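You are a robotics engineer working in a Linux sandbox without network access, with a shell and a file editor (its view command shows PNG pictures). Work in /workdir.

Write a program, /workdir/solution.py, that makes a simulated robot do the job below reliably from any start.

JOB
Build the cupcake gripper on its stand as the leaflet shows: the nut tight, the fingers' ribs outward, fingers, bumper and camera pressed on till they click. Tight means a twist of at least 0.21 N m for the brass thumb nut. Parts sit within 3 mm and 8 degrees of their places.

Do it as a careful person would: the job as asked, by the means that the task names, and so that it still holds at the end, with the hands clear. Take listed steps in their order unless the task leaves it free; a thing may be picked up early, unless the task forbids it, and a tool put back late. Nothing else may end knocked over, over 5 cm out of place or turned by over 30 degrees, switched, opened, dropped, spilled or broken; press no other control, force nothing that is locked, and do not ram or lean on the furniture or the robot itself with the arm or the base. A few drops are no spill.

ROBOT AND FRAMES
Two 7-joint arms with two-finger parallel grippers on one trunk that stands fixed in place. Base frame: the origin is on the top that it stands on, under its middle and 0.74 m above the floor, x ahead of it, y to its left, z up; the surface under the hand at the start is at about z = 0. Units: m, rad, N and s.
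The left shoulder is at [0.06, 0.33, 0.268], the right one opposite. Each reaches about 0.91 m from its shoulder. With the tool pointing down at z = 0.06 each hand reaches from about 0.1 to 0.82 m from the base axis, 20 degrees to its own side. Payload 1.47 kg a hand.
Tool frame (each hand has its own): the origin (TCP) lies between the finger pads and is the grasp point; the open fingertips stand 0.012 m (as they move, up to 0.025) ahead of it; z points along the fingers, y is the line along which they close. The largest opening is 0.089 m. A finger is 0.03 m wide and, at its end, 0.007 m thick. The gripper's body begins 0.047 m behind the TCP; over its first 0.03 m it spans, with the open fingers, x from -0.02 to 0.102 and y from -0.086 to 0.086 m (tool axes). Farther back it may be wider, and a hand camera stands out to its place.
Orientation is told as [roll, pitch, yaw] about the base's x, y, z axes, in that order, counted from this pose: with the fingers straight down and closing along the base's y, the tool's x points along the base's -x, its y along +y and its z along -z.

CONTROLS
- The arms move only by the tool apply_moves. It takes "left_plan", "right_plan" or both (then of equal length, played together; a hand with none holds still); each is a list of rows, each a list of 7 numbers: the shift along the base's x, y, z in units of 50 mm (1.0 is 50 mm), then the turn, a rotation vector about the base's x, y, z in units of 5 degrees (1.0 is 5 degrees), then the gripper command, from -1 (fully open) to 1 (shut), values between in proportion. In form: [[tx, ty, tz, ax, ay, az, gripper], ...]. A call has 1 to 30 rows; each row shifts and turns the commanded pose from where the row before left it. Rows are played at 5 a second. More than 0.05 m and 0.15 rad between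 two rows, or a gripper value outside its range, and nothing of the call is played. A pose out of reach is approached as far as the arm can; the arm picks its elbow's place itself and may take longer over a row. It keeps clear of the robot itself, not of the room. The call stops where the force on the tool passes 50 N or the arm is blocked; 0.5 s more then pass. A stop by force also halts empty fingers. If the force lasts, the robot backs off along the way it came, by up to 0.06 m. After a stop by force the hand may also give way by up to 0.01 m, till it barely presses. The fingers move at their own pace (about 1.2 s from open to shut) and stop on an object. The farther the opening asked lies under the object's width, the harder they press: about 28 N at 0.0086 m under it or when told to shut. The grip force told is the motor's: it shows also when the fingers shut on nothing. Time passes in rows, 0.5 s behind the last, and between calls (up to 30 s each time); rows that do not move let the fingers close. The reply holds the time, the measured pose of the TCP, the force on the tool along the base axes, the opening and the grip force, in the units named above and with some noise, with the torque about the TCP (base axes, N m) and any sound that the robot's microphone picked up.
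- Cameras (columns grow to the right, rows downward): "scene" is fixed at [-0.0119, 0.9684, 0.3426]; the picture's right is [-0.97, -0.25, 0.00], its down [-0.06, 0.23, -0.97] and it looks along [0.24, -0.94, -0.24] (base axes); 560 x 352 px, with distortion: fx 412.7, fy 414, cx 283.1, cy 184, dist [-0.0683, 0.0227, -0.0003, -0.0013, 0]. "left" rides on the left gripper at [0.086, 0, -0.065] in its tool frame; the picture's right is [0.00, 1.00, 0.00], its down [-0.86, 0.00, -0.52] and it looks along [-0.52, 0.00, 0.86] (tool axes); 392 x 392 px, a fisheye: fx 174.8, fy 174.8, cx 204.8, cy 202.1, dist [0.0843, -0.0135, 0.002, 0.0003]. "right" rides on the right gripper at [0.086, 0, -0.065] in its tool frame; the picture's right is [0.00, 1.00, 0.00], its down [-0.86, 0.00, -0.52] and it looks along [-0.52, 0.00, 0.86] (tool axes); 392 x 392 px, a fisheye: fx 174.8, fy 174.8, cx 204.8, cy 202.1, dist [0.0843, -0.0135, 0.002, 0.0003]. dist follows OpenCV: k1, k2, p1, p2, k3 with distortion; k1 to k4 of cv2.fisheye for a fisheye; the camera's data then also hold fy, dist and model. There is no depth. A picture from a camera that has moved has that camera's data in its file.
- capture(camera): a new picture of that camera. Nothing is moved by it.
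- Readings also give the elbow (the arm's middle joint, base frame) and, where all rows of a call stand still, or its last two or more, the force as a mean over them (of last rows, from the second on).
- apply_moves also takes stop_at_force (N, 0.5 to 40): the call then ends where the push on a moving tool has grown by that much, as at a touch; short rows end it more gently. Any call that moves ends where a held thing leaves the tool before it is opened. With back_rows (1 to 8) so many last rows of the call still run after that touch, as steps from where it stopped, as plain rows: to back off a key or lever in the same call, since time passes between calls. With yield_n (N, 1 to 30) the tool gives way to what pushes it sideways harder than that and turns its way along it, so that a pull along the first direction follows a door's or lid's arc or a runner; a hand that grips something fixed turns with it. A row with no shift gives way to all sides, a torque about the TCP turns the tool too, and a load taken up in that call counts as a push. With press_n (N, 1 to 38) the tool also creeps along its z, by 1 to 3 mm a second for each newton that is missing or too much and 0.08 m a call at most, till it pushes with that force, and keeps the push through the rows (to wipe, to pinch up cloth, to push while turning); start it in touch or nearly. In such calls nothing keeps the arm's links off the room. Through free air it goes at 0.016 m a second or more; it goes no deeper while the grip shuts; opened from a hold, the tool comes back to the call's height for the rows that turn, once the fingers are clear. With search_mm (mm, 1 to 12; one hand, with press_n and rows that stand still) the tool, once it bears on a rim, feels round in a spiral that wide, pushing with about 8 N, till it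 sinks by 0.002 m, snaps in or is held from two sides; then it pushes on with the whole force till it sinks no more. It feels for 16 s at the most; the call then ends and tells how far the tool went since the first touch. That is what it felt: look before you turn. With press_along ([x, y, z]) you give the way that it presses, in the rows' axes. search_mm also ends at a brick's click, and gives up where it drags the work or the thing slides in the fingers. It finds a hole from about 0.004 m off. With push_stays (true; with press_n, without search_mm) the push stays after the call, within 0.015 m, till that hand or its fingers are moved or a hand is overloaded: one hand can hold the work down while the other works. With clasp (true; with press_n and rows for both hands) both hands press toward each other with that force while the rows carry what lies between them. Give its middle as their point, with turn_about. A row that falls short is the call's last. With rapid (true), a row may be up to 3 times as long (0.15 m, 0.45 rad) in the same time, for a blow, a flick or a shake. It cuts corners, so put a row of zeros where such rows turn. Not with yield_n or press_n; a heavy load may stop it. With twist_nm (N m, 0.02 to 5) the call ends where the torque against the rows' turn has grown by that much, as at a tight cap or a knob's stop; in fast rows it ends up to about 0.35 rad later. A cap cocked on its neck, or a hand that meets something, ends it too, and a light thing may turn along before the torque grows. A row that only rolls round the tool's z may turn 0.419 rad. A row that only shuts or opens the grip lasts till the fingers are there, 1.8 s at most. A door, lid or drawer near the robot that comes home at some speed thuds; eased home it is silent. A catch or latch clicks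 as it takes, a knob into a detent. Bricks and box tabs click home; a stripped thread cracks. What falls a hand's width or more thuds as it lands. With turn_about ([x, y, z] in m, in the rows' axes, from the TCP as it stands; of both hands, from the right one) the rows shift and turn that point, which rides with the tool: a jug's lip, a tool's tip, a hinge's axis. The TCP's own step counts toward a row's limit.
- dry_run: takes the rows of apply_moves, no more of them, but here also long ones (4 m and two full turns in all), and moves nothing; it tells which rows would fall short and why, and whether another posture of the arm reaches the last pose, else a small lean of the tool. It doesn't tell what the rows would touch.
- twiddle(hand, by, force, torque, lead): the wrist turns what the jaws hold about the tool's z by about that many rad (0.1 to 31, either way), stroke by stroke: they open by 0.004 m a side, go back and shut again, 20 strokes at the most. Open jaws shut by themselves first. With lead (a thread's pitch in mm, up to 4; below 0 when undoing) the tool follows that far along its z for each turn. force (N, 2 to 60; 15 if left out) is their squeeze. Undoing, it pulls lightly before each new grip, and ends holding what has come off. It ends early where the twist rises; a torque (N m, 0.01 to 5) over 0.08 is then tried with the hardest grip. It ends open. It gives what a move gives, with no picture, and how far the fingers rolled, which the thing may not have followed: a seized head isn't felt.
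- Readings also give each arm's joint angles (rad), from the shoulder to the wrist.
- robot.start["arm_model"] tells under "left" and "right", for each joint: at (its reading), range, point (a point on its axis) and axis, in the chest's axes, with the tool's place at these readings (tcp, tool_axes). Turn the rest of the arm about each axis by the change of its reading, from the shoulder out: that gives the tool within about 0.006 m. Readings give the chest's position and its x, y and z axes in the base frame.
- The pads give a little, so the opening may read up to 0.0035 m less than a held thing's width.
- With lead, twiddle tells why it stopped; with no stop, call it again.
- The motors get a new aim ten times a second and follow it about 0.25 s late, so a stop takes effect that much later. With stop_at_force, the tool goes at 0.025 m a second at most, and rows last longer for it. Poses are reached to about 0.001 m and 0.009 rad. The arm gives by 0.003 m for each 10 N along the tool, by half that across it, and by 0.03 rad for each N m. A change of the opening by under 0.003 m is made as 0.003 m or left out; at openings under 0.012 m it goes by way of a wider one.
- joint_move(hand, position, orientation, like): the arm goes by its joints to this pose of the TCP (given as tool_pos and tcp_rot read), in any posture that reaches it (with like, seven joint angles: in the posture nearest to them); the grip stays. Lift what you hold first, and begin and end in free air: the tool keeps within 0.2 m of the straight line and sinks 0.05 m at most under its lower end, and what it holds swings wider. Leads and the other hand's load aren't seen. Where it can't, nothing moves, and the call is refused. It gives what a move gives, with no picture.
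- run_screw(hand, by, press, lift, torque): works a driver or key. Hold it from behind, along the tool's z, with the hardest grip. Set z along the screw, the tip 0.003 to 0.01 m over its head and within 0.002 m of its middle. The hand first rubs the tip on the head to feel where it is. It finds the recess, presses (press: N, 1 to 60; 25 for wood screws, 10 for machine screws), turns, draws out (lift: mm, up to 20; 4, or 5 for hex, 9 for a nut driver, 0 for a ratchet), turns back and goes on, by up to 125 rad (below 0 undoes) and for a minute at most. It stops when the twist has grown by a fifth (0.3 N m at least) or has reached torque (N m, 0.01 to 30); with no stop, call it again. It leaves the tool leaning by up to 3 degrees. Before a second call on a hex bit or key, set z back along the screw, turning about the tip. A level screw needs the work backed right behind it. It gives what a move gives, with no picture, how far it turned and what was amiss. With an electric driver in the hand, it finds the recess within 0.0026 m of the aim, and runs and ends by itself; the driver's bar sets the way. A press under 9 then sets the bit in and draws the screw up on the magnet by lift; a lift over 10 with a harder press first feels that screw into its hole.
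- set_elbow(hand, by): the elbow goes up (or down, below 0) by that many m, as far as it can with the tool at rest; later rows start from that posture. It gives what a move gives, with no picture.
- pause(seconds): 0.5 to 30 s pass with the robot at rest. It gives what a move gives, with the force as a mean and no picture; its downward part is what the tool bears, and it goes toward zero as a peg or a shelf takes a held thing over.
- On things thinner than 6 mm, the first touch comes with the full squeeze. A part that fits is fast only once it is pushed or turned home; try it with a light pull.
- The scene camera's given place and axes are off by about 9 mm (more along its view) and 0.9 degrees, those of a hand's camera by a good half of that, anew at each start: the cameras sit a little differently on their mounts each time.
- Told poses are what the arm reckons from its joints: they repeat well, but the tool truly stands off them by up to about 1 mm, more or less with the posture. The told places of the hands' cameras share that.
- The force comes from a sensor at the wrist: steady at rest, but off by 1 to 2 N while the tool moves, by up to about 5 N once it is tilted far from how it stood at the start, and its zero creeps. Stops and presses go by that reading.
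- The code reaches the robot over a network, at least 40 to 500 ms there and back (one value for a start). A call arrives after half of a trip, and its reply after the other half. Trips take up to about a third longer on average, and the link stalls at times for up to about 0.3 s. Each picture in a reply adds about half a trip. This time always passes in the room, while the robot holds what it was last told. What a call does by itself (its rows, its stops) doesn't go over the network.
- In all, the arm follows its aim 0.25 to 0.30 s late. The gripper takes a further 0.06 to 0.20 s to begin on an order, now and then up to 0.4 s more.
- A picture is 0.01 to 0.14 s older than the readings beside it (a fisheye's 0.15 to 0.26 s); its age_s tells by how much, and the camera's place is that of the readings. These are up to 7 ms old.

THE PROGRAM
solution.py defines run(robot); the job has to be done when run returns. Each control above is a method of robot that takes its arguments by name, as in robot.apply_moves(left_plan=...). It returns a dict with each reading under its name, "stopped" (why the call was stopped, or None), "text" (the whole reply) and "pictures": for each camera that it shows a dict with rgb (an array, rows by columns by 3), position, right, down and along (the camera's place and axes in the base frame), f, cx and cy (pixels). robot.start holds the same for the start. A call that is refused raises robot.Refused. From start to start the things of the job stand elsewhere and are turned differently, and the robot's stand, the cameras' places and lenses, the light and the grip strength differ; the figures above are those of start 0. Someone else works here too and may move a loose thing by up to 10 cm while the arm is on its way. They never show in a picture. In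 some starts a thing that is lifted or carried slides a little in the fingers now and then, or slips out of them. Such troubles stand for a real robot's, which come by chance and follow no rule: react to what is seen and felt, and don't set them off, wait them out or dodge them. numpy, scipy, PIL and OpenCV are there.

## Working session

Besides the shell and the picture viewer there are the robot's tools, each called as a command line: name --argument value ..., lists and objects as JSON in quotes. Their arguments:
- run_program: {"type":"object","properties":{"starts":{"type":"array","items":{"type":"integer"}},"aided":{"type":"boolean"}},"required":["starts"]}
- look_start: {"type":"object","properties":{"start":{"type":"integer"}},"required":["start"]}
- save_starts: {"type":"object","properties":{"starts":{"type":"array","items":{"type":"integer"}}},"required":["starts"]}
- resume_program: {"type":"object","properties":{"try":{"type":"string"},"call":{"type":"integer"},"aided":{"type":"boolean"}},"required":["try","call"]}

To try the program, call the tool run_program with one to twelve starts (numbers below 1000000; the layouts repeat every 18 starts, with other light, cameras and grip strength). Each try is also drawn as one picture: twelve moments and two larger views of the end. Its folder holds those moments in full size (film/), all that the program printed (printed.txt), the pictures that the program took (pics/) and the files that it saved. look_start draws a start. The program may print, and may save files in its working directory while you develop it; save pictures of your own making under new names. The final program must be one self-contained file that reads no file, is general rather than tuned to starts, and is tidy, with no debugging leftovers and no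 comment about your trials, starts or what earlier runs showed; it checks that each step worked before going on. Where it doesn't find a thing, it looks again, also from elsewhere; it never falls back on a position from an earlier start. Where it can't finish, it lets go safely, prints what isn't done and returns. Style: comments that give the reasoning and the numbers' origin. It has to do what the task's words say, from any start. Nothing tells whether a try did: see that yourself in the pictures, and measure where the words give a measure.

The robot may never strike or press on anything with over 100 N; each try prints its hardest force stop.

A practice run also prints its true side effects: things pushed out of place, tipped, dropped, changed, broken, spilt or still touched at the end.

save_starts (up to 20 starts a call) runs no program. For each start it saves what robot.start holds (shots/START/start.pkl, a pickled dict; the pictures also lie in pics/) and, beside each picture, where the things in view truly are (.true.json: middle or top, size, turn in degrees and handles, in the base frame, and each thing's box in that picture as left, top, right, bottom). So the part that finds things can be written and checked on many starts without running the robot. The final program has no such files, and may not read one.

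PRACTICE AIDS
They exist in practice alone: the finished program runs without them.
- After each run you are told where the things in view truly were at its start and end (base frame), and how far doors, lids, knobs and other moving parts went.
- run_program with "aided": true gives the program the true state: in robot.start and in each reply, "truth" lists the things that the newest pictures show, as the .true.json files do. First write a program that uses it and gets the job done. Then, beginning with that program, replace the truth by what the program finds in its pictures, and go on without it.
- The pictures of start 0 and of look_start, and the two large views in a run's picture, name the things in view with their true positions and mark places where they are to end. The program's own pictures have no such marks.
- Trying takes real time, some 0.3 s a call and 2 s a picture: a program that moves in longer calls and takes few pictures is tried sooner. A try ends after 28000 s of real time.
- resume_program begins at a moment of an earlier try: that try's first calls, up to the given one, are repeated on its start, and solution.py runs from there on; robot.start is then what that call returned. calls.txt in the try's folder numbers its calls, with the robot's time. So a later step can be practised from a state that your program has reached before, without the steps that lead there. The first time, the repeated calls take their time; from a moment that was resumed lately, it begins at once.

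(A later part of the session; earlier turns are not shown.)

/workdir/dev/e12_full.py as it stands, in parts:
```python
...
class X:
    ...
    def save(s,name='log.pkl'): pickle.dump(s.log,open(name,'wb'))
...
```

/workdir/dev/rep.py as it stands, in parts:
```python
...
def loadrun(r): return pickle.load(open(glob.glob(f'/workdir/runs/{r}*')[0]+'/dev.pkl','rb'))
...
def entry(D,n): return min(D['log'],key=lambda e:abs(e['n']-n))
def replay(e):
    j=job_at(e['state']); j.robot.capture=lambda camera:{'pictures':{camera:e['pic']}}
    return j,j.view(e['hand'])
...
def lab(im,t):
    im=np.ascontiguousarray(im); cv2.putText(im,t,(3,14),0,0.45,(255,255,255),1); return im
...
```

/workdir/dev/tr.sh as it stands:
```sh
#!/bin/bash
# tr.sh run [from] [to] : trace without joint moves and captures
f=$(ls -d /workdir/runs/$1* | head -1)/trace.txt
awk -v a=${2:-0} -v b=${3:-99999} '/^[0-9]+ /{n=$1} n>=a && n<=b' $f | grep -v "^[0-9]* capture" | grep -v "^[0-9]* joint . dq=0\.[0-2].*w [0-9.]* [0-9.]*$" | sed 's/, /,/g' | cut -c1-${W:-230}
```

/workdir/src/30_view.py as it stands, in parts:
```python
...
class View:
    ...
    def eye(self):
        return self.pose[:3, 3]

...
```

```bash
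cd /workdir; cat src/35_fit.py src/40_finders.py; cat dev/rep.py; cat dev/hook.py; cat dev/t.sh; cat tmp/x_slip.py
```

```text
# --------------------------------------------------------------------------
# Finding a shape's pose: draw it, and move it till it covers its paint in the pictures
# --------------------------------------------------------------------------

class Sight:
    """One picture's evidence for some paints around a place. Pixels don't count where another
    thing could hide the shape (it reaches above `level`) or be taken for it."""

    def __init__(self, view, centre, half, paints, others, level=0.0, size=None):
        pixel = np.linalg.norm(centre - view.eye) / view.data['f']
        self.patch = Patch(view, centre, half, size or int(np.clip(2.4 * half / pixel, 48, 128)))
        self.paints, self.level, self.softness = paints, level, 0.9 * pixel / self.patch.step
        self.evidence = np.dstack([self.patch.evidence(p) for p in paints])
        free = self.patch.shown & ~self.patch.cover(view.own, 2 * MM + 2 * pixel)

        def disturbs(paint):
            alike = 'grey' if paint in GREYS else paint
            return lambda piece, top: top > level + 3 * MM or shows_as(piece.paint, alike)
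        self.free = np.dstack([free & ~self.patch.cover(others, 0.5 * MM + 1.5 * pixel, disturbs(p))
                               for p in paints]).astype(np.float32)
        self.weight = self.free
        if 'white' in paints and level == 0:
            # A white face in shade looks just like a shadow on the table, so dark pixels hardly count.
            light = self.patch.rgb.mean(-1, keepdims=True)
            self.weight = self.free * (1 - 0.85 * ramp(light / (np.median(light) + 1e-3), 0.9, 0.7) * (1 - self.evidence))

    def drawn(self, shape, pose):
        return blurred(self.patch.draw(shape, pose, self.paints), self.softness)

    def misfit(self, shape, pose):
        return self.weight * (self.drawn(shape, pose) - self.evidence)

    def agreement(self, shape, pose, strict=False):
        """How well the shape covers its paint (1 at best), and which share of it can be seen.
        If strict, dark pixels don't get the benefit of the doubt."""
        drawn, weight = self.drawn(shape, pose), self.free if strict else self.weight
        near = weight * (blurred(drawn.max(-1), 3 * MM / self.patch.step) > 0.05)[..., None]
        both = (near * drawn * self.evidence).sum()
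        return (2 * both / ((near * (drawn ** 2 + self.evidence ** 2)).sum() + 1e-6),
                (weight * drawn).sum() / (drawn.sum() + 1e-6))

    def best_shift(self, shape, pose):
        """The pose moved over the table to where it covers most paint, and what it gains."""
        reach = self.patch.size // 4
        gain = np.pad(self.weight * (2 * self.evidence - 1), ((reach, reach), (reach, reach), (0, 0)))
        scores = cv2.matchTemplate(gain, self.patch.draw(shape, pose, self.paints), cv2.TM_CCORR)
        row, col = np.unravel_index(scores.argmax(), scores.shape)
        middle, eye = carried(pose, shape.middle), self.patch.view.eye
        ray = self.patch.points(*(self.patch.spots(middle)[0] + (col - reach, row - reach))) - eye
        return shifted(pose, eye + ray * (middle[0, 2] - eye[2]) / ray[2] - middle[0]), scores.max()


class PlateSight(Sight):
    """On the grey plate a white part shows only by its brass and by the holes that it hides. So a
    square of the grid counts as white unless its hole is darker than all around it. The holes
    only show that well from within 35 degrees of straight above."""

    def __init__(self, view, centre, half, others, plate):
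        super().__init__(view, centre, half, ['white', 'brass'], others, PLATE_TOP)
        cells = np.floor(carried(inverse(plate), self.patch.on_level(PLATE_TOP))[..., :2] / HOLE_PITCH) + 0.5
        holes = plate[:3, 3] + PLATE_TOP * EZ + HOLE_PITCH * cells @ plate[:3, :2].T
        ring = [view.colours(holes + 5 * MM * turn(a * EZ) @ EX)[0].mean(-1) for a in np.arange(0, 360, 60) * DEG]
        hidden = ramp(view.colours(holes)[0].mean(-1) / (np.min(ring, axis=0) + 1), 0.75, 0.95)
        holed = (abs(cells).max(-1) < 6) & (abs(cells).min(-1) < 5)     # the corners have screws
        holed &= np.linalg.norm(holes - view.eye, axis=-1) * np.cos(35 * DEG) < view.eye[2] - PLATE_TOP
        self.evidence[holed, 0], self.free[holed, 0] = hidden[holed], self.free[holed, 1]


ON_TABLE = np.eye(6)[[0, 1, 5]]     # freedoms as (shift, turn): along x and y, about z


def refine(sights, shape, pose, freedoms=ON_TABLE):
    """Gauss-Newton steps on the misfit, first widely blurred. Gives the pose and its cost."""
    step = 0.7 * max(s.patch.step for s in sights)
    scaled = freedoms * step * np.repeat([1, 1.5 / shape.radius], 3)

    def moved(start, amounts):
        twist, middle = amounts @ scaled, carried(start, shape.middle)[0]
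        return frame(turn(twist[3:]), middle + twist[:3]) @ shifted(start, -middle)

    def misfit(at, blur):
        return np.concatenate([blurred(s.misfit(shape, at), blur).ravel() for s in sights])

    for blur in (2.5, 0.7):
        error = misfit(pose, blur)
        for _ in range(8):
            slopes = np.array([misfit(moved(pose, a), blur) - misfit(moved(pose, -a), blur)
                               for a in np.eye(len(scaled))]) / 2
            normal = slopes @ slopes.T
            amounts = -np.linalg.solve(normal + (0.003 * normal.max() + 1e-6) * np.eye(len(scaled)), slopes @ error)
            trial = moved(pose, amounts.clip(-5, 5))
            trial_error = misfit(trial, blur)
            if trial_error @ trial_error >= error @ error:
                break
            pose, error = trial, trial_error
            if abs(amounts).max() < 0.08:
                break
    return pose, float(error @ error)


def freedoms_of(kind, pose):
    return ON_TABLE[:2] if kind.period == 0 and abs(pose[2, 2]) > 0.9 else ON_TABLE


def identify(sights, kind, spot, rests):
    """The best pose of a part near a spot, over the given rests and all turns, and its cost."""
    trials = []
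    for rest in rests:
        on_end = abs(kind.rests[rest][2, 2]) > 0.9
        period = kind.period if on_end and kind.period < 6 else 360 * DEG
        for yaw in np.arange(0, max(period, 0.01), 15 * DEG):
            pose, gain = sights[0].best_shift(kind.shape, kind.lying(rest, spot, yaw, sights[0].level))
            trials.append((-gain, rest, yaw, pose))
    chosen = []
    for _, rest, yaw, pose in sorted(trials, key=lambda t: t[0]):
        rivals = [y for r, y, _ in chosen if r == rest]
        if len(rivals) < (3 if len(rests) < 3 else 2) and all(abs(wrap(yaw - y)) > 50 * DEG for y in rivals):
            chosen.append((rest, yaw, pose))
    return min((refine(sights, kind.shape, pose, freedoms_of(kind, pose)) for _, _, pose in chosen),
               key=lambda result: result[1])


# --------------------------------------------------------------------------
# Finding the stand, the leaflet and the board
# --------------------------------------------------------------------------

ROBOT_BODY = [Thing(MAST, np.eye(4))] + [Thing(COLUMN, flat(0.06, y, 0)) for y in (0.33, -0.33)]


def map_of(view, height, step, known, margin=4 * MM):
    """A view as a map on a level plane, and where nothing known stands in the way on it."""
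    half = 1.5 * (view.eye[2] - height)     # out to 56 degrees from straight down
    patch = Patch(view, np.array([*view.eye[:2], height]), half, int(2 * half / step), level=True)
    return patch, patch.shown & ~patch.cover(view.own + known, margin)


def plate_guesses(view):
    """Grey spots of the plate's size with the table around them, as (score, place)."""
    patch, free = map_of(view, PLATE_TOP, 4 * MM, ROBOT_BODY, 15 * MM)
    radius = np.hypot(*np.indices((81, 81)) - 40) * patch.step
    core, ring = radius < 0.07, abs(radius - 0.135) < 0.02      # the plate's corners are at 0.107
    grey = np.where(free, patch.evidence('grey'), 0.5).astype(np.float32)
    scores = cv2.filter2D(grey, -1, core / core.sum() - ring / ring.sum(), borderType=cv2.BORDER_REPLICATE)
    peaks = np.argwhere((scores == ndimage.maximum_filter(scores, 41)) & (scores > 0.45))
    return [(scores[row, col], patch.points(col, row)) for row, col in peaks]


def hole_spots(view, centre):
    """The middles of the small dark spots around a place, on the plane of the plate's top."""
    patch = Patch(view, np.array([*centre[:2], PLATE_TOP]), 0.14, 400, level=True)
    light = blurred(patch.rgb.mean(-1), 1)
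    depth = 1 - light / (cv2.morphologyEx(light, cv2.MORPH_CLOSE, np.ones((15, 15))) + 1)
    peak = ndimage.maximum_filter(depth, 15)
    labels, count = ndimage.label((depth > 0.5 * peak) & (peak > 0.15))
    usable = patch.shown & ~patch.cover(view.own, 8 * MM)
    spots = []
    for index, where in enumerate(ndimage.find_objects(labels), 1):
        blob = labels[where] == index
        # The holes are about 5 mm wide.
        if 10 < blob.sum() * (patch.step / MM) ** 2 < 50 and max(blob.shape) < 13 and usable[where].all():
            row, col = ndimage.center_of_mass(depth[where] * blob)
            spots.append(patch.points(col + where[1].start, row + where[0].start))
    return np.array(spots).reshape(-1, 3)


def hole_grid(spots):
    """The plate's frame (x toward some corner) from the spots, or None. The camera's height
    may be 7 % off before it is calibrated, so the pitch is sought too, and given as a share."""
    if len(spots) < 40:
        return None
    places = spots[:, 0] + 1j * spots[:, 1]
    steps = (HOLE_PITCH * np.arange(0.9, 1.1, 0.01)[:, None] * np.exp(1j * np.arange(0, 90, 0.5) * DEG)).ravel()
    counted = places / steps[:, None]
    phases = np.exp(2j * np.pi * counted.real).mean(1), np.exp(2j * np.pi * counted.imag).mean(1)
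    best = np.argmax(np.minimum(abs(phases[0]), abs(phases[1])))
    offset = (np.angle(phases[0][best]) + 1j * np.angle(phases[1][best])) / (2 * np.pi)
    index = np.round(counted[best] - offset)
    index = index[abs(counted[best] - offset - index) < 0.2]
    if len(index) < 40:
        return None
    # The 12 x 12 window that holds most holes must be the only one, or a rim row is unseen.
    start = np.round(index.mean()) + 0.5 + 0.5j
    middles = (start + np.arange(-4, 4)[:, None] + 1j * np.arange(-4, 4)).ravel()
    off = index - middles[:, None]
    counts = (np.maximum(abs(off.real), abs(off.imag)) < 6).sum(1)
    if counts.max() < 40 or counts.max() - np.sort(counts)[-2] < 3:
        return None
    middle = (middles[counts.argmax()] + offset) * steps[best]
    return flat(middle.real, middle.imag, np.angle(steps[best]) + 45 * DEG), abs(steps[best]) / HOLE_PITCH


def holes_at(spots, plate, scale=1.0):
    """Which spots are holes, and those holes' true places in the stand's frame."""
    square = turn(45 * DEG * EZ)
    index = (carried(inverse(plate), spots) @ square.T)[:, :2] / (HOLE_PITCH * scale)
    nearest = np.floor(index) + 0.5
    good = (abs(index - nearest).max(1) < 0.2) & (abs(nearest).max(1) < 6) & (abs(nearest).min(1) < 5)
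    return good, np.column_stack([nearest[good] * HOLE_PITCH, np.full(good.sum(), PLATE_TOP)]) @ square


def calibrate(views, centre):
    """A hand camera sits up to 15 mm and a degree off its told place. Its error and the
    plate's frame follow together from the holes as seen from several sides.
    Gives (correction, plate, holes seen by each view), or None."""
    seen, first = [], None
    for view in views:
        spots = hole_spots(view, centre)
        grid = hole_grid(spots)
        if grid:
            first = grid[0] if first is None else first
            yaw = yaw_of(first) + wrap(yaw_of(grid[0]) - yaw_of(first), 90 * DEG)
            good, holes = holes_at(spots, flat(*grid[0][:2, 3], yaw), grid[1])
            seen.append((view, holes, view.pixels(spots[good])))
    if len(seen) < 3:
        return None

    def errors(x):
        mount, plate = frame(turn(x[3:6]), x[:3]), flat(*x[6:])
        return [view.pixels(carried(plate, holes), view.told @ mount) - pixels for view, holes, pixels in seen]

    x = np.array([0, 0, 0, 0, 0, 0, *first[:2, 3], yaw_of(first)])
    while len(seen) >= 3:
        x = least_squares(lambda x: np.concatenate(errors(x), axis=None), x, loss='soft_l1', f_scale=0.5, x_scale='jac').x
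        sizes = [np.median(np.linalg.norm(e, axis=1)) for e in errors(x)]
        if max(sizes) < 1.5:        # pixels; a grid counted a row off is 10 or more out
            sides = np.array([view.told[:2, 0] for view, _, _ in seen])
            aside = np.array([(x[6:8] - view.told[:2, 3]) @ view.told[:2, 0] for view, _, _ in seen])
            if np.linalg.norm(sides.mean(0)) > 0.6 or np.ptp(aside) < 0.07:
                return None         # too much alike to tell the camera's error from the plate's place
            return frame(turn(x[3:6]), x[:3]), flat(*x[6:]), [(view, holes) for view, holes, _ in seen]
        del seen[int(np.argmax(sizes))]
    return None


def bracket_side(plate, seen):
    """The stand's frame: of the plate's four turns, the one whose bracket hides no hole that was seen."""
    def clashes(stand):
        count = 0
        for view, holes in seen:
            holes = carried(plate, holes)
            crossings = holes + (view.eye - holes) * (BRACKET.middle[2] - PLATE_TOP) / (view.eye[2] - PLATE_TOP)
            count += (Thing(Shape(BRACKET), stand).distance(crossings) < 0).sum()
        return count
    return min((plate @ flat(0, 0, k * 90 * DEG) for k in range(4)), key=clashes)


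def find_leaflet(views, stand):
    """The leaflet faces the stand, so the nearest point of the largest pale area is on its foot."""
    known, best = ROBOT_BODY + [stand], (0, None)
    for view in views:
        patch, free = map_of(view, 0, 5 * MM, known, 20 * MM)
        labels, count = ndimage.label(ndimage.binary_opening(free & (patch.evidence('white') > 0.5), iterations=4))
        for index in range(1, count + 1):
            points = patch.points(*np.nonzero(labels == index)[::-1]) - stand.pose[:3, 3]
            away = np.linalg.norm(points, axis=1)
            area = (away < 0.4).sum() * patch.step ** 2
            if area > max(best[0], 0.015):
                best = area, points[away < away.min() + 15 * MM].mean(0)
    if best[1] is None:
        return None
    pose = flat(*(stand.pose[:2, 3] + best[1][:2]), np.arctan2(best[1][1], best[1][0]))
    sights = [Sight(view, pose[:3, 3], 0.4, ['white'], known, size=128) for view in views]
    sights = sorted(sights, key=lambda s: -s.agreement(LEAFLET, pose)[1])[:4]
    for _ in range(3):
        pose = refine(sights, LEAFLET, pose)[0]
    return Thing(LEAFLET, pose) if max(s.agreement(LEAFLET, pose)[0] for s in sights) > 0.7 else None


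def board_match(view, known):
    """The best place for the board in a view, as (score, frame). It differs little from the table in
    hue, so it is matched as a pattern: a third brighter, with four dark slots 50 mm apart."""
    best = (0, None)
    patch, free = map_of(view, 15 * MM, 4 * MM, known)
    plain = free & (np.maximum(patch.evidence('orange'), patch.evidence('white')) < 0.5)
    red = np.where(plain, patch.rgb[..., 0] / view.table[0], 1).astype(np.float32)
    red = np.pad(red, 33, constant_values=1)
    offsets = (np.indices((67, 67))[::-1] - 33).transpose(1, 2, 0) * patch.step @ patch.axes[:2, :2].T
    for yaw in np.arange(0, 180, 5) * DEG:
        along, across = abs(offsets @ turn(yaw * EZ)[:2, :2]).transpose(2, 0, 1) / MM
        slots = (abs(abs(along - 50) - 25) < 6.5) & (across < 9.5)
        pattern = blurred(1 + 0.35 * ((along < 112) & (across < 33)) - 0.9 * slots, 0.7)
        scores = cv2.matchTemplate(red, pattern, cv2.TM_CCOEFF_NORMED)
        row, col = np.unravel_index(scores.argmax(), scores.shape)
        if scores.max() > best[0]:
            best = scores.max(), flat(*patch.points(col, row)[:2], yaw)
    return best
exec(open('/workdir/dev/load.py').read())
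import time
_h=open('/workdir/dev/hook.py').read(); exec(_h[_h.index('def _restore'):_h.index('def _after')]); exec(_h[_h.index('def _ps'):_h.index('def _saw')])
def loadrun(r): return pickle.load(open(glob.glob(f'/workdir/runs/{r}*')[0]+'/dev.pkl','rb'))
class Fake:
    class Refused(Exception): pass
    def __init__(s,st): s.start={**st['reading'],**st['start']}
def job_at(st):
    j=Job(Fake(st)); _restore(j,st); return j
def entry(D,n): return min(D['log'],key=lambda e:abs(e['n']-n))
def replay(e):
    j=job_at(e['state']); j.robot.capture=lambda camera:{'pictures':{camera:e['pic']}}
    return j,j.view(e['hand'])
def panel(s,things,N=300,gain=1.0):
    z=max(1,round(N/s.patch.size)); a=cv2.resize(overlay(s.patch,things,zoom=z+1,gain=gain),(N,N),interpolation=cv2.INTER_AREA)
    e=np.zeros((s.patch.size,)*2+(3,)); e[...,1]=s.evidence[...,0]; e[...,2]=s.evidence[...,-1] if len(s.paints)>1 else 0; e[...,0]=0.6*(1-s.weight[...,0])
    return [a,cv2.resize((e*255).astype('u1'),(N,N),interpolation=cv2.INTER_NEAREST)]
def lab(im,t):
    im=np.ascontiguousarray(im); cv2.putText(im,t,(3,14),0,0.45,(255,255,255),1); return im
def truth_parts(e,name=None):
    return [Part(*truepose(t),0) for t in e['truth'] or [] if any(n in t['name'] for n in KINDS) and 'leaf' not in t['name'] and (name is None or truepose(t)[0].name==name)]
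def _pi(k,p): return k.pinches.index(p) if p in k.pinches else -1


# ======== development hook ========
import pickle, time, traceback, json, os
_T=open('trace.txt','w'); _LOG=[]; _N=[0]; _STATES={}; _J=[None]; _T0=time.process_time()
def _tr(*a):
    print(*a,file=_T,flush=True)
class _Wrap:
    def __init__(s,r): s._r=r; s.start=r.start; s.Refused=r.Refused; s.truth=r.start.get('truth')
    def __getattr__(s,name):
        f=getattr(s._r,name)
        def g(**k):
            _N[0]+=1
            try: r=f(**k)
            except s.Refused as e:
                _N[0]-=1; _tr(_N[0],name,'REFUSED',e,k.get('hand'),np.round(k.get('position',0),3),np.round(k.get('like',0),2)); raise
            if name=='capture':
                s.truth=r.get('truth'); _tr(_N[0],'capture',k['camera']); return r
            h=k.get('hand') or ('left' if 'left_plan' in k else 'right')
            o={a:b for a,b in k.items() if 'plan' not in a and a not in('hand','position','orientation','like')}
            if h+'_plan' in k:
                P=np.array(k[h+'_plan']); o['n']=len(P); o['d']=(P[:,:3].sum(0)*50).round(1).tolist(); o['g']=round(float(P[0,6]),2)
            if 'like' in k: o['dq']=round(float(abs(np.array(k['like'])-r[h+'_joint angles']).max()),2); o['q']=np.round(r[h+'_joint angles'],1).tolist()
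            ex=[l.replace('the force on the tool changed by as much as was asked','FORCE').split('; the commanded')[0][:150] for l in r['text'].split('\n') if not l.startswith(('left_','right_','chest','time_s')) and 'joints allow' not in l]
            if h+'_tool_pos' in r:
                _tr(_N[0],name[:5],h[0],' '.join(f'{a[:6]}={b}' for a,b in o.items()),'p',(np.array(r[h+'_tool_pos'])*1000).round(1).tolist(),'r',np.degrees(r[h+'_tcp_rot']).round(1).tolist(),'F',r[h+'_contact_force'],'Tz',r[h+'_ft_torque'][2],'w',round(r[h+'_width']*1000,1),r[h+'_grasp_force'],*ex)
            else: _tr(_N[0],name,ex)
            return r
        return g
def _state(j):
    s=j.scene; b=j.body
    return pickle.loads(pickle.dumps(dict(stand=s.stand and s.stand.pose,leaflet=s.leaflet and s.leaflet.pose,board=s.board and s.board.pose,seen=s.seen,bare=s.bare,
        parts=[(p.kind.name,{k:v for k,v in vars(p).items() if k not in('kind','shape','sights')}) for p in s.parts],
        held=j.held and (j.held[0],j.held[1].kind.name,_pi(j.held[1].kind,j.held[2]),j.held[3]),
        body={k:v for k,v in vars(b).items() if k not in('robot','arms','reading')},reading={k:v for k,v in b.reading.items() if k not in('pictures',)},
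        job={k:v for k,v in vars(j).items() if k not in('robot','body','scene','held','last_visit')},start={k:j.robot.start[k] for k in('arm_model','chest position','chest axes')})))
def _restore(j,st):
    s=j.scene
    s.stand,s.leaflet,s.board=[None if st[k] is None else Thing(S,st[k]) for k,S in(('stand',STAND),('leaflet',LEAFLET),('board',BOARD))]
    s.board_votes=5*(s.board is not None)
    s.seen,s.bare=st['seen'].copy(),st['bare'].copy(); s.parts=[]
    for n,d in st['parts']:
        p=Part(KINDS[n],d['pose'],0); vars(p).update(d); s.parts.append(p)
    vars(j.body).update(st['body']); j.body.reading=st['reading']; vars(j).update(st['job'])
    h=st['held']; j.held=h and (h[0],Part(KINDS[h[1]],np.eye(4),0),KINDS[h[1]].pinches[h[2]],h[3])
def _after(cls,name,fn):
    old=getattr(cls,name)
    def new(self,*a,**k):
        r=old(self,*a,**k); fn(self,r,*a,**k); return r
    setattr(cls,name,new)
def _before(cls,name,fn):
    old=getattr(cls,name)
    def new(self,*a,**k):
        fn(self,*a,**k); return old(self,*a,**k)
    setattr(cls,name,new)
def _ps(p): return f"{p.kind.name}@{(p.middle*1000).round(1).tolist()} y{yaw_of(p.pose)/DEG:.0f} r{p.kind.rest_of(p.pose)} d{p.seen_from:.2f}"
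def _err(p,truth):
    T=[t for t in truth or [] if t['name'].endswith(p.kind.name) or (p.kind.name in('hub','disc','nut') and p.kind.name in t['name'])]
    if not T: return ''
    t=min(T,key=lambda t:np.linalg.norm(t['centre']-p.middle))
    return f" truth{((t['centre']-p.middle)*1000).round(1).tolist()} yaw{t['yaw']} tilt{t['tilt']}"
def _saw(b,v,hand,picture=None):
    j=_J[0]; _LOG.append(dict(n=_N[0],hand=hand,pic=v.data,state=_state(j),truth=j.robot.truth))
_after(Body,'view',_saw)
def _held_err(j,v,hand):
    if j.held:
        h,p,_,g=j.held; q=Part(p.kind,j.body.tool(h)@inverse(g),0); _tr('    HELD',_ps(q),'tilt%.0f'%(np.arccos(q.pose[2,2].clip(-1,1))/DEG),_err(q,j.robot.truth))
_after(Body,'view',lambda b,v,hand,picture=None:_held_err(_J[0],v,hand))
_old_update=Scene.update
def _update(s,v,*a):
    was={p:p.pose for p in s.parts}; t=time.process_time(); _old_update(s,v,*a); truth=_J[0].robot.truth
    for p in was:
        if p not in s.parts: _tr('    - lost',_ps(p))
    for p in s.parts:
        if p not in was: _tr('    + new',_ps(p),_err(p,truth))
        elif was[p] is not p.pose and (p.seen_from<0.2 or np.linalg.norm(p.pose-was[p])>0.3): _tr('    ~',_ps(p),'by %.1f'%(1000*np.linalg.norm(carried(p.pose,p.shape.corners)-carried(was[p],p.shape.corners),axis=1).max()),_err(p,truth))
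    if time.process_time()-t>4: _tr('    update %.1fs'%(time.process_time()-t))
Scene.update=_update
def _chosen(j,r,step):
    p,m=r; lean=np.arccos(-m.take.tool[2,2].clip(-1,1))/DEG
    _tr(f"CHOSE {_ps(p)} {m.take.hand} pinch{_pi(p.kind,m.pinch)} lean{lean:.0f} open{m.take.opening*1000:.0f} cost{m.take.cost:.1f}/{m.leave.cost:.1f} final={m.final} goal{(m.goal[:3,3]*1000).round(1).tolist()} cpu{time.process_time()-_T0:.0f}")
_after(Job,'choose',_chosen)
def _mark(j,step):
    _STATES[_N[0]]=_state(j); _tr('STATE',_N[0],step.kind.name)
_before(Job,'choose',_mark)
_after(Job,'find_stand',lambda j,r:_tr('STAND',(j.scene.stand.pose[:2,3]*1000).round(1),round(yaw_of(j.scene.stand.pose)/DEG,1),'bias',(j.body.bias['left']*1000).round(1),'corr',[(c[:3,3]*1000).round(1).tolist() for c in j.body.correction.values()],'leaflet',j.scene.leaflet and j.scene.leaflet.pose[:2,3].round(3),'board',j.scene.board and j.scene.board.pose[:2,3].round(3)))
_after(Scene,'shows_fitted',lambda s,r,part,view:_tr('INSPECT',r,_ps(part),np.round(np.array(s.sight(view,part.kind,part.middle,part,level=part.pose[2,3]+0.012).agreement(part.shape,part.pose),float),2),_err(part,_J[0].robot.truth),'hub',_ps(s.of_kind(KINDS['hub'],True)[0]),_err(s.of_kind(KINDS['hub'],True)[0],_J[0].robot.truth)))
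_print=print
def print(*a,**k):
    if 'file' not in k: _print('PRINT',*a,file=_T,flush=True); a=(f'[{_N[0]}]',)+a
    _print(*a,**k)
_old_init=Job.__init__
def _init(j,robot):
    st=None
    if RESUME:
        st=pickle.load(open(f'/workdir/runs/{RESUME[0]}/dev.pkl','rb'))['states'][RESUME[1]]; robot.start.update(st['start']); _N[0]=RESUME[1]
    _old_init(j,robot); _J[0]=j
    if st: _restore(j,st)
Job.__init__=_init
if RESUME: Job.survey=lambda j:None
if STOP:
    def _stop(j,step):
        if step.kind.name==STOP: raise GiveUp('dev stop')
    _before(Job,'fit',_stop)
_run=run
def run(robot):
    try: _run(_Wrap(robot))
    except Exception: print(traceback.format_exc()[-1500:])
    finally:
        print('calls',_N[0],'pics',len(_LOG),'cpu %.0f'%(time.process_time()-_T0)); pickle.dump(dict(log=_LOG,states=_STATES,end=_state(_J[0])),open('dev.pkl','wb'))
#!/bin/bash
W=330 /workdir/dev/tr.sh $1 $2 $3 | sed 's/ r \[[^]]*\]//; s/Tz [-0-9.]*//; s/the right tool went since the first touch/went/; s/the left tool went since the first touch/went/; s/press_=\[0,0,-1\] //; s/apply //; s/stop_a=/s/; s/ d=\[0.0,0.0,0.0\]//; s/ g=[-0-9.]*//; s/ (right hand)//; s/ (left hand)//; s/hardest press of.*far: [0-9]*//' | grep -v "^[0-9]* joint" | cut -c1-${W:-170}

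_RNG=np.random.default_rng(); _PLAN={}
for _name in _RNG.choice(['mount','mount','mount','finger','finger','nut','bumper','camera','disc'],4,replace=False):
    _PLAN.setdefault(str(_name),[]).append(str(_RNG.choice(['board','plate','plate','board','tumble'] if _name!='camera' else ['board','tumble'])))
def _force(j,rest):
    b,s=j.body,j.scene; hand,part,pinch,grip=j.held; k=part.kind; rng=_RNG
    if not _PLAN.get(k.name) or (k.count>1 and rng.random()<0.5) or getattr(j,'_recovering',0): return
    top=_PLAN[k.name][0]; P=j.planner(part)
    for _ in range(40):
        h=rng.uniform(0.004,0.03)
        if top=='board' and s.board: spot=carried(s.board.pose,np.array([[rng.uniform(-0.1,0.1),rng.uniform(-0.028,0.028),0]]))[0]; lv=0.015
        elif top=='plate':
            a=rng.uniform(0.9,5.4); spot=carried(s.stand.pose,np.array([[np.cos(a),np.sin(a),0]])*rng.uniform(0.055,0.095))[0]; lv=0.012
            if s.stand.distance(spot[None]+[0,0,0.006])[0]>0.0: continue
        else: spot=P.spots[rng.integers(len(P.spots))]; lv=0; h=rng.uniform(0.05,0.09)
        goal=k.lying(rest,spot,rng.uniform(0,6.28),lv+h)
        if top=='tumble':
            c=carried(goal,k.shape.middle)[0]; goal=frame(turn(rng.uniform(0.4,0.9)*turn(rng.uniform(0,6.28)*EZ)@EX),c)@shifted(goal,-c)
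        if gaps(carried(goal[None],k.skin),0,P.things)[0]<0.002: continue
        leave=P.leaves(hand,k,pinch,grip,goal,DANGLE)
        if not leave or not P.is_open(leave,Part(k,goal,0),pinch,grip,False): continue
        if P.room(hand,pinch.reads,load=carried(inverse(grip),k.skin)).hand_gaps(through(leave.way_in)).min()<0.001: continue
        _PLAN[k.name].pop(0)
        j.bring(hand,leave.first); b.move(hand,leave.tool,stop_at_force=4); b.set_jaws(hand,leave.opening); b.move(hand,leave.way_out[-1])
        b.view(hand); ts=[t for t in j.robot.truth or [] if k.name in t['name'].split()[-1]]
        t=min(ts,key=lambda t:np.linalg.norm((t['centre']-spot)[:2])) if ts else None
        raise Retry(f"FORCED {k.name} {top} "+(f"{(np.array(t['centre'])*1000).round().tolist()} tilt {t['tilt']}" if t else ''))
_before(Job,'put_on',lambda j,step,move:_force(j,0))
_before(Job,'set_down',lambda j,visit,goal:_force(j,j.held[1].kind.rest_of(goal)))
_old_rec=Job.recover
def _rec(j):
    j._recovering=1
    try: return _old_rec(j)
    finally: j._recovering=0
Job.recover=_rec
_old_dr=Scene.discover_raised
def _dr(s,v,*a):
    was=list(s.parts); _old_dr(s,v,*a)
    for p in s.parts:
        if p not in was: _tr('    + RAISED',_ps(p),_err(p,_J[0].robot.truth))
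Scene.discover_raised=_dr
```

```bash
cd /workdir; W=200 dev/t.sh 040_start94 285 370 | head -120
```

```text
285 r s5 n=3 d=[-1.4,-0.0,0.0] p [338.9,-124.8,109.0] F [1.1,-0.7,2.0]  w 23.9 27.4
286 r n=3 p [338.8,-124.9,107.8] F [-0.4,-0.2,-0.5]  w 40.0 0.0
287 r n=5 d=[0.0,0.0,60.0] p [338.4,-124.9,168.4] F [-0.6,-0.4,-0.5]  w 40.0 0.1
INSPECT True mount@[339.8,-122.3,87.0] y-90 r0 d0.18 [0.95 0.93]  truth[-0.8,2.3,-0.0] yaw-90.0 tilt0 hub hub@[339.8,-80.1,73.5] y0 r0 d0.17  truth[0.2,1.1,0.5] yaw-90.0 tilt0
STATE 288 mount
CHOSE mount@[200.7,172.6,20.8] y-179 r7 d0.18 right pinch0 lean27 open44 cost0.6/0.4 final=False goal[397.6,121.4,0.0] cpu48
292 r n=3 p [162.2,171.9,88.4] F [-1.2,0.0,0.3]  w 43.9 0.0
    ~ mount@[198.8,177.0,20.8] y-169 r7 d0.18 by 8.5  truth[1.2,1.0,-2.8] yaw-172.0 tilt56
PRINT Trying again: the mount is not where it was.
STATE 293 mount
CHOSE mount@[198.8,177.0,20.8] y-169 r7 d0.18 right pinch0 lean27 open44 cost0.6/0.4 final=False goal[397.6,121.4,0.0] cpu50
    ~ mount@[198.9,177.0,20.8] y-168 r7 d0.18 by 0.5  truth[1.1,1.0,-2.8] yaw-172.0 tilt56
296 r s5 n=5 d=[21.3,3.7,-42.5] p [182.5,173.4,46.2] F [-1.1,0.1,0.3]  w 43.9 0.0
297 r s5 n=2 d=[-0.2,0.4,-0.5] p [182.0,173.7,46.0] F [-1.2,0.2,0.3]  w 43.9 0.1
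298 r s5 n=6 d=[5.5,1.3,-11.1] p [187.3,174.6,34.7] F [-1.2,0.2,0.4]  w 43.9 0.1
299 r n=3 p [187.2,174.7,35.1] F [-1.3,0.4,1.4]  w 28.3 27.3
300 r n=3 p [187.2,174.7,35.1] F [-1.2,0.3,0.4]  w 43.9 0.0
301 r n=5 d=[-25.9,-5.4,53.5] p [161.4,169.6,88.2] F [-1.2,0.1,0.2]  w 43.9 0.0
    ~ mount@[199.2,177.3,20.8] y-163 r7 d0.18 by 2.1  truth[2.8,0.7,-1.8] yaw-170.0 tilt56
PRINT Trying again: the jaws shut to 28.3 mm on the mount.
STATE 302 mount
CHOSE mount@[199.2,177.3,20.8] y-163 r7 d0.18 right pinch0 lean27 open44 cost0.9/0.5 final=False goal[397.6,121.4,0.0] cpu54
306 r s5 n=5 d=[20.3,6.0,-43.3] p [180.3,172.1,45.4] F [-1.3,0.2,0.3]  w 43.9 0.1
307 r s5 n=5 d=[5.6,1.8,-10.5] p [186.2,173.4,35.0] F [-1.2,0.5,0.4]  w 43.9 0.0
308 r n=3 p [185.7,173.6,35.2] F [-1.6,0.4,0.7]  w 28.9 27.8
309 r n=3 p [185.7,173.6,35.1] F [-1.1,0.2,0.5]  w 43.2 0.0
310 r n=5 d=[-25.5,-7.4,53.5] p [160.4,166.4,88.2] F [-1.2,0.3,0.2]  w 43.2 0.2
PRINT Trying again: the jaws shut to 28.9 mm on the mount.
STATE 311 mount
314 r n=3 p [198.8,121.3,153.3] F [-0.6,-0.1,-0.3]  w 60.1 0.0
    ~ mount@[197.3,182.8,20.8] y-97 r7 d0.21 by 28.4  truth[4.7,-1.8,-2.8] yaw-163.0 tilt56
CHOSE mount@[197.3,182.8,20.8] y-97 r7 d0.21 right pinch0 lean7 open44 cost0.3/0.7 final=False goal[398.6,122.4,0.0] cpu56
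317 r n=3 p [194.9,170.4,104.8] F [-0.6,-0.2,-0.4]  w 43.2 0.1
    ~ mount@[196.9,181.6,19.2] y-128 r6 d0.18 by 39.3  truth[5.1,-0.6,-1.2] yaw-163.0 tilt56
PRINT Trying again: the mount is not where it was.
STATE 318 mount
CHOSE mount@[196.9,181.6,19.2] y-128 r6 d0.18 right pinch0 lean7 open44 cost0.3/0.5 final=False goal[397.6,121.4,0.0] cpu58
    ~ mount@[198.3,182.4,19.2] y-130 r6 d0.18 by 2.4  truth[3.7,-1.4,-1.2] yaw-163.0 tilt56
322 r s5 n=5 d=[-1.8,-4.1,-47.8] p [200.0,184.5,55.6] F [-0.5,-0.6,-0.8]  w 43.2 0.2
323 r s5 n=2 d=[-0.6,0.6,0.5] p [199.0,185.4,56.7] F [-0.2,-0.6,-0.7]  w 43.2 0.0
324 r s5 n=2 d=[0.4,-0.3,-0.6] p [199.9,186.3,55.4] F [-0.3,-0.4,-0.7]  w 43.2 0.1
325 r s5 n=5 d=[-1.5,-2.3,-11.2] p [197.8,183.2,44.8] F [-0.5,-0.4,-0.7]  w 43.2 0.0
326 r s5 n=2 d=[0.6,0.8,-0.6] p [198.6,184.0,43.9] F [-0.4,-0.5,-0.8]  w 43.2 0.1
327 r n=3 p [199.2,186.5,48.5] F [-0.4,-0.2,5.6]  w 24.4 27.8
328 r n=5 d=[-0.8,-2.5,55.7] p [197.6,181.9,99.4] F [-0.5,-0.5,-1.1]  w 18.5 28.2
    HELD mount@[399.5,120.6,93.9] y150 r0 d0.00 tilt0  truth[2.5,-0.6,-9.9] yaw129.0 tilt62
331 r s5 n=6 d=[0.4,-0.6,-66.9] p [387.8,125.9,52.8] F [-1.4,0.0,0.7]  w 18.5 28.4 stopped in row 6: FORCE
332 r n=3 p [388.1,126.1,52.8] F [-1.3,-0.2,-0.1]  w 40.0 0.2
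333 r n=6 d=[-29.7,17.1,66.7] p [358.0,143.3,119.3] F [-1.4,-0.2,-0.2]  w 40.0 0.0
STATE 334 mount
CHOSE mount@[399.5,119.4,19.0] y150 r0 d0.20 right pinch0 lean0 open44 cost0.2/0.5 final=True goal[384.8,-80.0,68.0] cpu60
336 r n=3 p [396.4,120.8,100.8] F [-0.5,-0.2,-0.5]  w 43.9 0.0
    ~ mount@[400.7,118.1,20.8] y135 r7 d0.18 by 25.7  truth[1.3,0.9,-0.8] yaw128.0 tilt57
PRINT Trying again: the mount is not where it was.
STATE 337 mount
CHOSE mount@[400.7,118.1,20.8] y135 r7 d0.18 right pinch0 lean27 open44 cost0.5/0.5 final=False goal[398.6,182.4,0.0] cpu62
    ~ mount@[401.6,116.9,20.8] y136 r7 d0.17 by 1.7  truth[0.4,2.1,-0.8] yaw128.0 tilt57
341 r s5 n=5 d=[15.6,-16.3,-42.7] p [388.7,127.9,44.2] F [-1.4,-0.3,-0.1]  w 43.9 0.1
342 r s5 n=2 d=[1.1,0.0,-0.3] p [390.5,128.2,44.2] F [-1.4,-0.6,-0.1]  w 43.9 0.1
343 r s5 n=2 d=[-0.7,-0.3,-0.3] p [390.1,127.9,43.7] F [-1.4,-0.5,-0.1]  w 43.9 0.0
344 r s5 n=5 d=[3.6,-3.7,-10.5] p [393.6,124.1,33.0] F [-1.3,-0.5,-0.1]  w 43.9 0.1
345 r n=3 p [393.6,124.2,33.3] F [-1.1,-0.4,0.6]  w 28.9 28.1
346 r n=3 p [393.6,124.2,33.3] F [-1.3,-0.6,0.0]  w 43.2 0.1
347 r n=5 d=[-19.1,18.7,53.5] p [373.9,142.9,86.7] F [-1.3,-0.6,-0.2]  w 43.2 0.0
    + new mount@[401.8,114.6,20.1] y142 r2 d0.20  truth[-0.8,2.4,-0.1] yaw132.0 tilt57
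PRINT Trying again: the jaws shut to 28.9 mm on the mount.
STATE 348 mount
CHOSE mount@[401.8,114.6,20.1] y142 r2 d0.20 right pinch0 lean43 open44 cost0.9/1.1 final=False goal[406.8,168.3,7.2] cpu65
    ~ mount@[402.6,114.0,19.0] y143 r0 d0.18 by 43.1  truth[-1.6,3.0,1.0] yaw132.0 tilt57
PRINT Trying again: the mount is not where it was.
STATE 353 mount
CHOSE mount@[402.6,114.0,19.0] y143 r0 d0.18 left pinch0 lean0 open44 cost0.3/0.6 final=True goal[384.8,-80.0,68.0] cpu67
363 l n=3 p [401.4,115.1,101.1] F [-0.7,0.4,0.6]  w 43.9 0.0
    ~ mount@[403.6,113.4,19.0] y145 r0 d0.17 by 2.0  truth[-2.6,3.6,1.0] yaw132.0 tilt57
365 l s5 n=5 d=[0.8,-0.4,-48.2] p [401.8,115.3,53.0] F [-0.8,0.2,0.6]  w 43.9 0.1
366 l s5 n=2 d=[0.4,-0.6,-0.1] p [402.7,114.3,52.9] F [-0.8,0.4,0.6]  w 43.9 0.0
367 l s5 n=2 d=[-0.5,0.4,0.0] p [402.0,115.0,53.2] F [-0.9,0.6,0.5]  w 43.9 0.2
368 l s5 n=6 d=[0.2,-0.3,-12.3] p [402.0,114.7,40.3] F [-0.7,0.2,0.7]  w 43.9 0.2
369 l s5 n=2 d=[0.2,0.0,0.6] p [402.0,114.7,40.7] F [-0.7,0.3,0.6]  w 43.9 0.0
370 l n=3 p [402.4,114.6,41.5] F [-0.3,0.4,2.5]  w 29.9 28.0
```

```bash
cd /workdir; W=200 dev/t.sh 040_start97 300 380 | head -120
```

```text
    - lost nut@[383.2,562.2,8.0] y0 r0 d0.39
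    + new mount@[749.4,553.7,19.0] y-20 r0 d0.36  truth[-43.4,-494.7,15.0] yaw-93.0 tilt0
    + new nut@[552.0,583.1,8.0] y0 r0 d0.38  truth[-192.0,-450.1,-0.0] yaw-32.0 tilt0
    + new nut@[558.6,598.6,8.0] y0 r0 d0.37  truth[-198.6,-465.6,-0.0] yaw-32.0 tilt0
    - lost nut@[552.0,583.1,8.0] y0 r0 d0.38
    ~ mount@[787.8,556.6,19.0] y10 r0 d0.18 by 46.5  truth[-81.8,-497.6,15.0] yaw-93.0 tilt0
CHOSE mount@[787.8,556.6,19.0] y10 r0 d0.18 left pinch0 lean20 open44 cost1.8/0.3 final=False goal[597.6,198.6,0.0] cpu59
311 l n=3 p [766.5,553.8,89.4] F [-0.2,-0.3,-0.9]  w 44.0 0.1
    - lost mount@[787.8,556.6,19.0] y10 r0 d0.27
    + new mount@[691.4,549.1,19.0] y-180 r0 d0.20  truth[14.6,-490.1,15.0] yaw-93.0 tilt0
PRINT Trying again: the mount is not where it was.
STATE 312 mount
CHOSE mount@[691.4,549.1,19.0] y-180 r0 d0.20 left pinch0 lean0 open44 cost0.6/0.6 final=True goal[569.9,-85.5,68.0] cpu60
    - lost mount@[691.4,549.1,19.0] y-180 r0 d0.27
PRINT Trying again: the mount is not where it was.
STATE 316 mount
320 l n=3 p [301.1,501.9,330.5] F [0.3,-0.4,-0.8]  w 60.0 0.0
    - lost nut@[558.6,598.6,8.0] y0 r0 d0.37
    + new mount@[444.9,581.7,19.0] y-27 r0 d0.38  truth[261.1,-522.7,15.0] yaw-93.0 tilt0
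    + new nut@[491.3,581.4,8.0] y0 r0 d0.38  truth[-131.3,-448.4,0.0] yaw-32.0 tilt0
    ~ mount@[487.3,603.3,20.1] y133 r2 d0.18 by 82.0  truth[218.7,-544.3,13.9] yaw-93.0 tilt0
CHOSE mount@[487.3,603.3,20.1] y133 r2 d0.18 left pinch0 lean43 open44 cost1.1/1.1 final=False goal[600.0,213.6,7.2] cpu63
328 l n=3 p [521.5,567.3,80.3] F [0.7,1.2,-1.9]  w 44.0 0.0
    - lost mount@[487.3,603.3,20.1] y133 r2 d0.27
    ~ nut@[531.5,596.1,8.0] y0 r0 d0.16 by 9.6  truth[-171.5,-463.1,-0.0] yaw-32.0 tilt0
PRINT Trying again: the mount is not where it was.
STATE 329 mount
349 l n=3 p [40.5,-120.0,297.9] F [0.2,-1.2,-0.1]  w 60.0 0.1
    - lost nut@[531.5,596.1,8.0] y0 r0 d0.16
    + new mount@[819.9,521.9,19.0] y0 r0 d0.36  truth[-113.9,-462.9,15.0] yaw-93.0 tilt0
    ~ mount@[779.9,547.3,19.0] y71 r0 d0.18 by 76.1  truth[-73.9,-488.3,15.0] yaw-93.0 tilt0
    + new mount@[754.3,545.5,19.0] y-115 r0 d0.20  truth[-48.3,-486.5,15.0] yaw-93.0 tilt0
CHOSE mount@[779.9,547.3,19.0] y71 r0 d0.18 left pinch2 lean35 open70 cost1.3/0.4 final=False goal[602.4,198.6,0.0] cpu73
364 l n=3 p [747.3,559.9,86.3] F [-0.6,-0.7,-0.3]  w 70.7 0.0
    - lost mount@[754.3,545.5,19.0] y-115 r0 d0.20
366 l s5 n=5 d=[25.6,-9.2,-39.5] p [772.4,550.1,46.3] F [-0.6,-0.8,-0.2]  w 70.7 0.0
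367 l s5 n=2 d=[0.5,0.6,0.5] p [772.8,551.5,47.3] F [-0.6,-0.9,-0.2]  w 70.7 0.0
368 l s5 n=2 d=[0.1,-0.8,-0.5] p [773.5,550.8,46.1] F [-0.5,-0.9,-0.1]  w 70.7 0.0
369 l s5 n=5 d=[5.9,-2.3,-9.2] p [779.5,548.5,37.4] F [-1.2,-0.3,-0.5]  w 70.7 0.0
370 l n=3 p [779.2,548.2,36.8] F [-0.8,-0.7,0.0]  w 0.0 23.1
371 l n=3 p [779.3,548.2,36.9] F [-0.8,-0.9,-0.1]  w 70.7 0.1
372 l n=6 d=[-32.3,11.7,49.2] p [746.8,559.0,86.6] F [-0.6,-0.8,-0.2]  w 70.7 0.1
PRINT Trying again: the jaws shut to 0.0 mm on the mount.
STATE 373 mount
    + new mount@[546.1,613.4,19.0] y-47 r0 d0.38  truth[159.9,-554.4,15.0] yaw-93.0 tilt0
    + new nut@[527.5,581.4,8.0] y0 r0 d0.38  truth[-167.5,-448.4,-0.0] yaw-32.0 tilt0
    - lost nut@[527.5,581.4,8.0] y0 r0 d0.38
    ~ mount@[585.4,634.2,19.0] y148 r0 d0.18 by 85.6  truth[120.6,-575.2,15.0] yaw-93.0 tilt0
CHOSE mount@[585.4,634.2,19.0] y148 r0 d0.18 left pinch0 lean0 open44 cost0.2/0.5 final=True goal[569.9,-85.5,68.0] cpu76
```

```bash
cd /workdir; export OMP_NUM_THREADS=1; cat src/20_shapes.py | sed -n 1,80p; cat > tmp/v97.py <<'E'
exec(open('dev/rep.py').read())
D=loadrun('040_start97')
ims=[]
for n in (304,308,311,315,321,324,328,350):
    e=entry(D,n); j,v=replay(e)
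    ims.append(lab(e['pic']['rgb'].copy(),f"{e['n']} eye {v.eye.round(2)}"))
from PIL import Image
Image.fromarray(np.vstack([np.hstack(ims[:4]),np.hstack(ims[4:])])).save('tmp/v97.png')
E
python3 tmp/v97.py; grep -n "FORCED\|PRINT" runs/040_start97/trace.txt | head -50
```

```text
# --------------------------------------------------------------------------
# The things. Sizes are in mm, measured on the parts, the stand and the robot.
# Each part's frame has its origin under its middle, z up as it sits when built.
# --------------------------------------------------------------------------

HOLE_PITCH = 152 / 12 * MM  # the stand's 152 mm plate has 12 x 12 holes
PLATE_TOP = 12 * MM
SLOT_RADIUS = 45 * MM       # of the hub's four slots, and so of mounts and fingers
PEG_RADIUS = 80 * MM        # of the camera's peg

# The stand's x axis runs along its bracket, over a corner of the plate.
BRACKET = box((0, 92), (-12.5, 12.5), (34, 40), 'metal')
STAND = Shape(slab([(107.8, 0), (0, 107.8), (-107.8, 0), (0, -107.8)], (0, 12), 2, 'metal'),
              rod(35, (12, 20), 'metal'), rod(25, (20, 50), 'metal'), rod(32, (50, 66), 'metal'),
              rod(11.3, (66, 80), 'metal', sides=4), rod(4, (80, 122), 'metal', sides=8),
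              BRACKET, rod(4, (40, 50), 'metal', at=(80, 0), sides=8))
BOARD = Shape(box((-112, 112), (-33, 33), (0, 15), 'wood'))
# The leaflet is a card that leans back over its foot; its x axis points from its front to its back.
LEAFLET = Shape(slab([(0, 0), (193, 0), (145, 265), (138, 265)], (-210, 210), 1, 'white'))
# Behind the leaflet the table ends; a higher bench with tools on it follows (same frame).
BENCH = Shape(box((250, 1000), (-1200, 1200), (0, 120), 'wood'), box((520, 1000), (-1200, 1200), (120, 400), 'wood'))

HUB = Shape(box((-62.5, 62.5), (-17, 17), (0, 15), 'orange'),
            box((-17, 17), (-62.5, 62.5), (0, 15), 'orange'),
            rod(40.5, (0, 15), 'orange', sides=4))
MOUNT = Shape(box((-9, 9), (-6, 6), (0, 13), 'white'),             # peg for the hub's slot
              box((-13, 13), (-11.75, 11.75), (13, 29), 'white'),  # body
              box((-28, -13), (-6, 6), (13, 19), 'white'),         # tongue, under the disc
              box((-6, 6), (-4, 4), (29, 38), 'white'),            # peg for the finger
              box((13, 22.5), (-3, 3), (18, 24), 'brass'))         # hose fitting
DISC = Shape(rod(28, (0, 9), 'red', sides=32))
NUT = Shape(rod(9, (0, 6), 'brass'), rod(14.6, (6, 16), 'brass'))
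BUMPER = Shape(rod(16, (0, 17), 'green'))
CAMERA = Shape(rod(12, (0, 37), 'black'), rod(8.5, (37, 43), 'metal', sides=12),
               rod(6, (42.8, 43), 'black', sides=12))       # body, lens ring, glass
# A finger bends toward -x; these are (z, smooth side, tips of the ribs).
FINGER_PROFILE = [(11, -12, 10.5), (45, -12, 3.7), (60, -13.8, -0.5), (77, -17.3, -5.8)]
FINGER = Shape(box((-12, 12), (-12, 12), (0, 11), 'black'),
               *[slab([(a[1], a[0]), (a[2], a[0]), (b[1], b[0]), (b[2], b[0])], (-10, 10), 1, 'blue')
                 for a, b in zip(FINGER_PROFILE, FINGER_PROFILE[1:])])

# The robot's camera mast between the arms, and an arm's foot and column.
MAST = Shape(rod(52, (0, 45), 'black', sides=12), box((-40, 40), (-35, 35), (45, 80), 'black'),
             box((-105, 70), (-32, 32), (75, 115), 'black'),
             slab([(-12, 110), (38, 110), (-155, 830), (-205, 830)], (-22, 22), 1, 'black'),
             box((-260, -60), (-90, 90), (760, 950), 'black'))
COLUMN = Shape(rod(63, (0, 10), 'white', sides=16), rod(47, (10, 330), 'white', sides=16),
               box((-95, -40), (-15, 15), (15, 50), 'white'))

# The gripper in its tool frame, and one jaw with its links, counted from the pad's tip.
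OPEN = 0.0887
CAMERA_AT = np.array([86, 0, -65]) * MM
PAD_HALF_WIDTH, PAD_LENGTH = 15 * MM, 37 * MM
PALM = Shape(Piece([(x * sx, y * sy, z) for x, y, z in ((24, 49, -49), (35, 49, -135), (37, 38, -160))
                    for sx in (-1, 1) for sy in (-1, 1)], 'white'),
             box((-58, -30), (-16, 16), (-119, -83), 'black'),
             slab([(73, -78), (101, -63), (113, -85), (86, -100)], (-18, 18), 1, 'black'),
             slab([(36, -128), (36, -117), (80, -88), (86, -98)], (-12, 12), 1, 'black'))
BARE_PALM = Shape(PALM.pieces[0])        # without the camera
JAW = Shape(slab([(0, 0), (7, 0), (11, -37), (0, -37)], (-15, 15), 0, 'black'),
            Piece([(s * x, y, z) for x, y, z in ((15, 0, -37), (15, 14, -37), (15, 22, -50), (15, 0, -54),
                                                 (8, 46, -74), (8, 42, -84)) for s in (-1, 1)], 'black'))


def tip_ahead(opening):
    """How far the fingertips stand ahead of the TCP: they swing on 55 mm links."""
    return np.sqrt(0.055 ** 2 - (opening / 2 - 0.0089) ** 2) - 0.030


def jaw_frames(opening):
    return [frame(np.diag([side, side, 1.0]), (0, side * opening / 2, tip_ahead(opening)))
            for side in (1, -1)]


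def gripper_things(tool, opening, palm=PALM):
    return [Thing(palm, tool)] + [Thing(JAW, tool @ jaw) for jaw in jaw_frames(opening)]
172:PRINT Trying again: FORCED mount board [706.0, 59.0, 34.0] tilt 0.
390:PRINT Trying again: the mount is not where it was.
398:PRINT Trying again: the mount is not where it was.
420:PRINT Trying again: the mount is not where it was.
472:PRINT Trying again: the jaws shut to 0.0 mm on the mount.
491:PRINT Trying again: the mount is not where it was.
522:PRINT Trying again: the mount is not where it was.
534:PRINT Trying again: the mount is not where it was.
543:PRINT Trying again: the mount is not where it was.
554:PRINT Trying again: the mount is not where it was.
567:PRINT Trying again: the mount is not where it was.
589:PRINT Trying again: the mount is not where it was.
599:PRINT Trying again: the mount is not where it was.
608:PRINT Trying again: the mount is not where it was.
664:PRINT Trying again: the mount is not where it was.
674:PRINT Trying again: the mount is not where it was.
686:PRINT Trying again: the mount is not where it was.
700:PRINT Trying again: the mount is not where it was.
712:PRINT Trying again: the mount is not where it was.
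720:PRINT Trying again: the mount is not where it was.
793:PRINT Trying again: the mount is not where it was.
802:PRINT Trying again: the mount is not where it was.
809:PRINT Trying again: the mount is not where it was.
851:PRINT Trying again: the mount is not where it was.
878:PRINT Trying again: the mount is not where it was.
888:PRINT Trying again: the mount is not where it was.
897:PRINT Trying again: the mount is not where it was.
904:PRINT Trying again: the mount is not where it was.
941:PRINT Trying again: the mount is not where it was.
961:PRINT Trying again: the mount is not where it was.
972:PRINT Trying again: the mount is not where it was.
973:PRINT Not finished, since the mount would not go into its place. Left to do: fit 1 x mount, fit 1 x disc, fit 1 x nut, fit 1 x bumper, fit 4 x finger, fit 1 x camera, tighten the nut.
978:PRINT calls 681 pics 123 cpu 166
```

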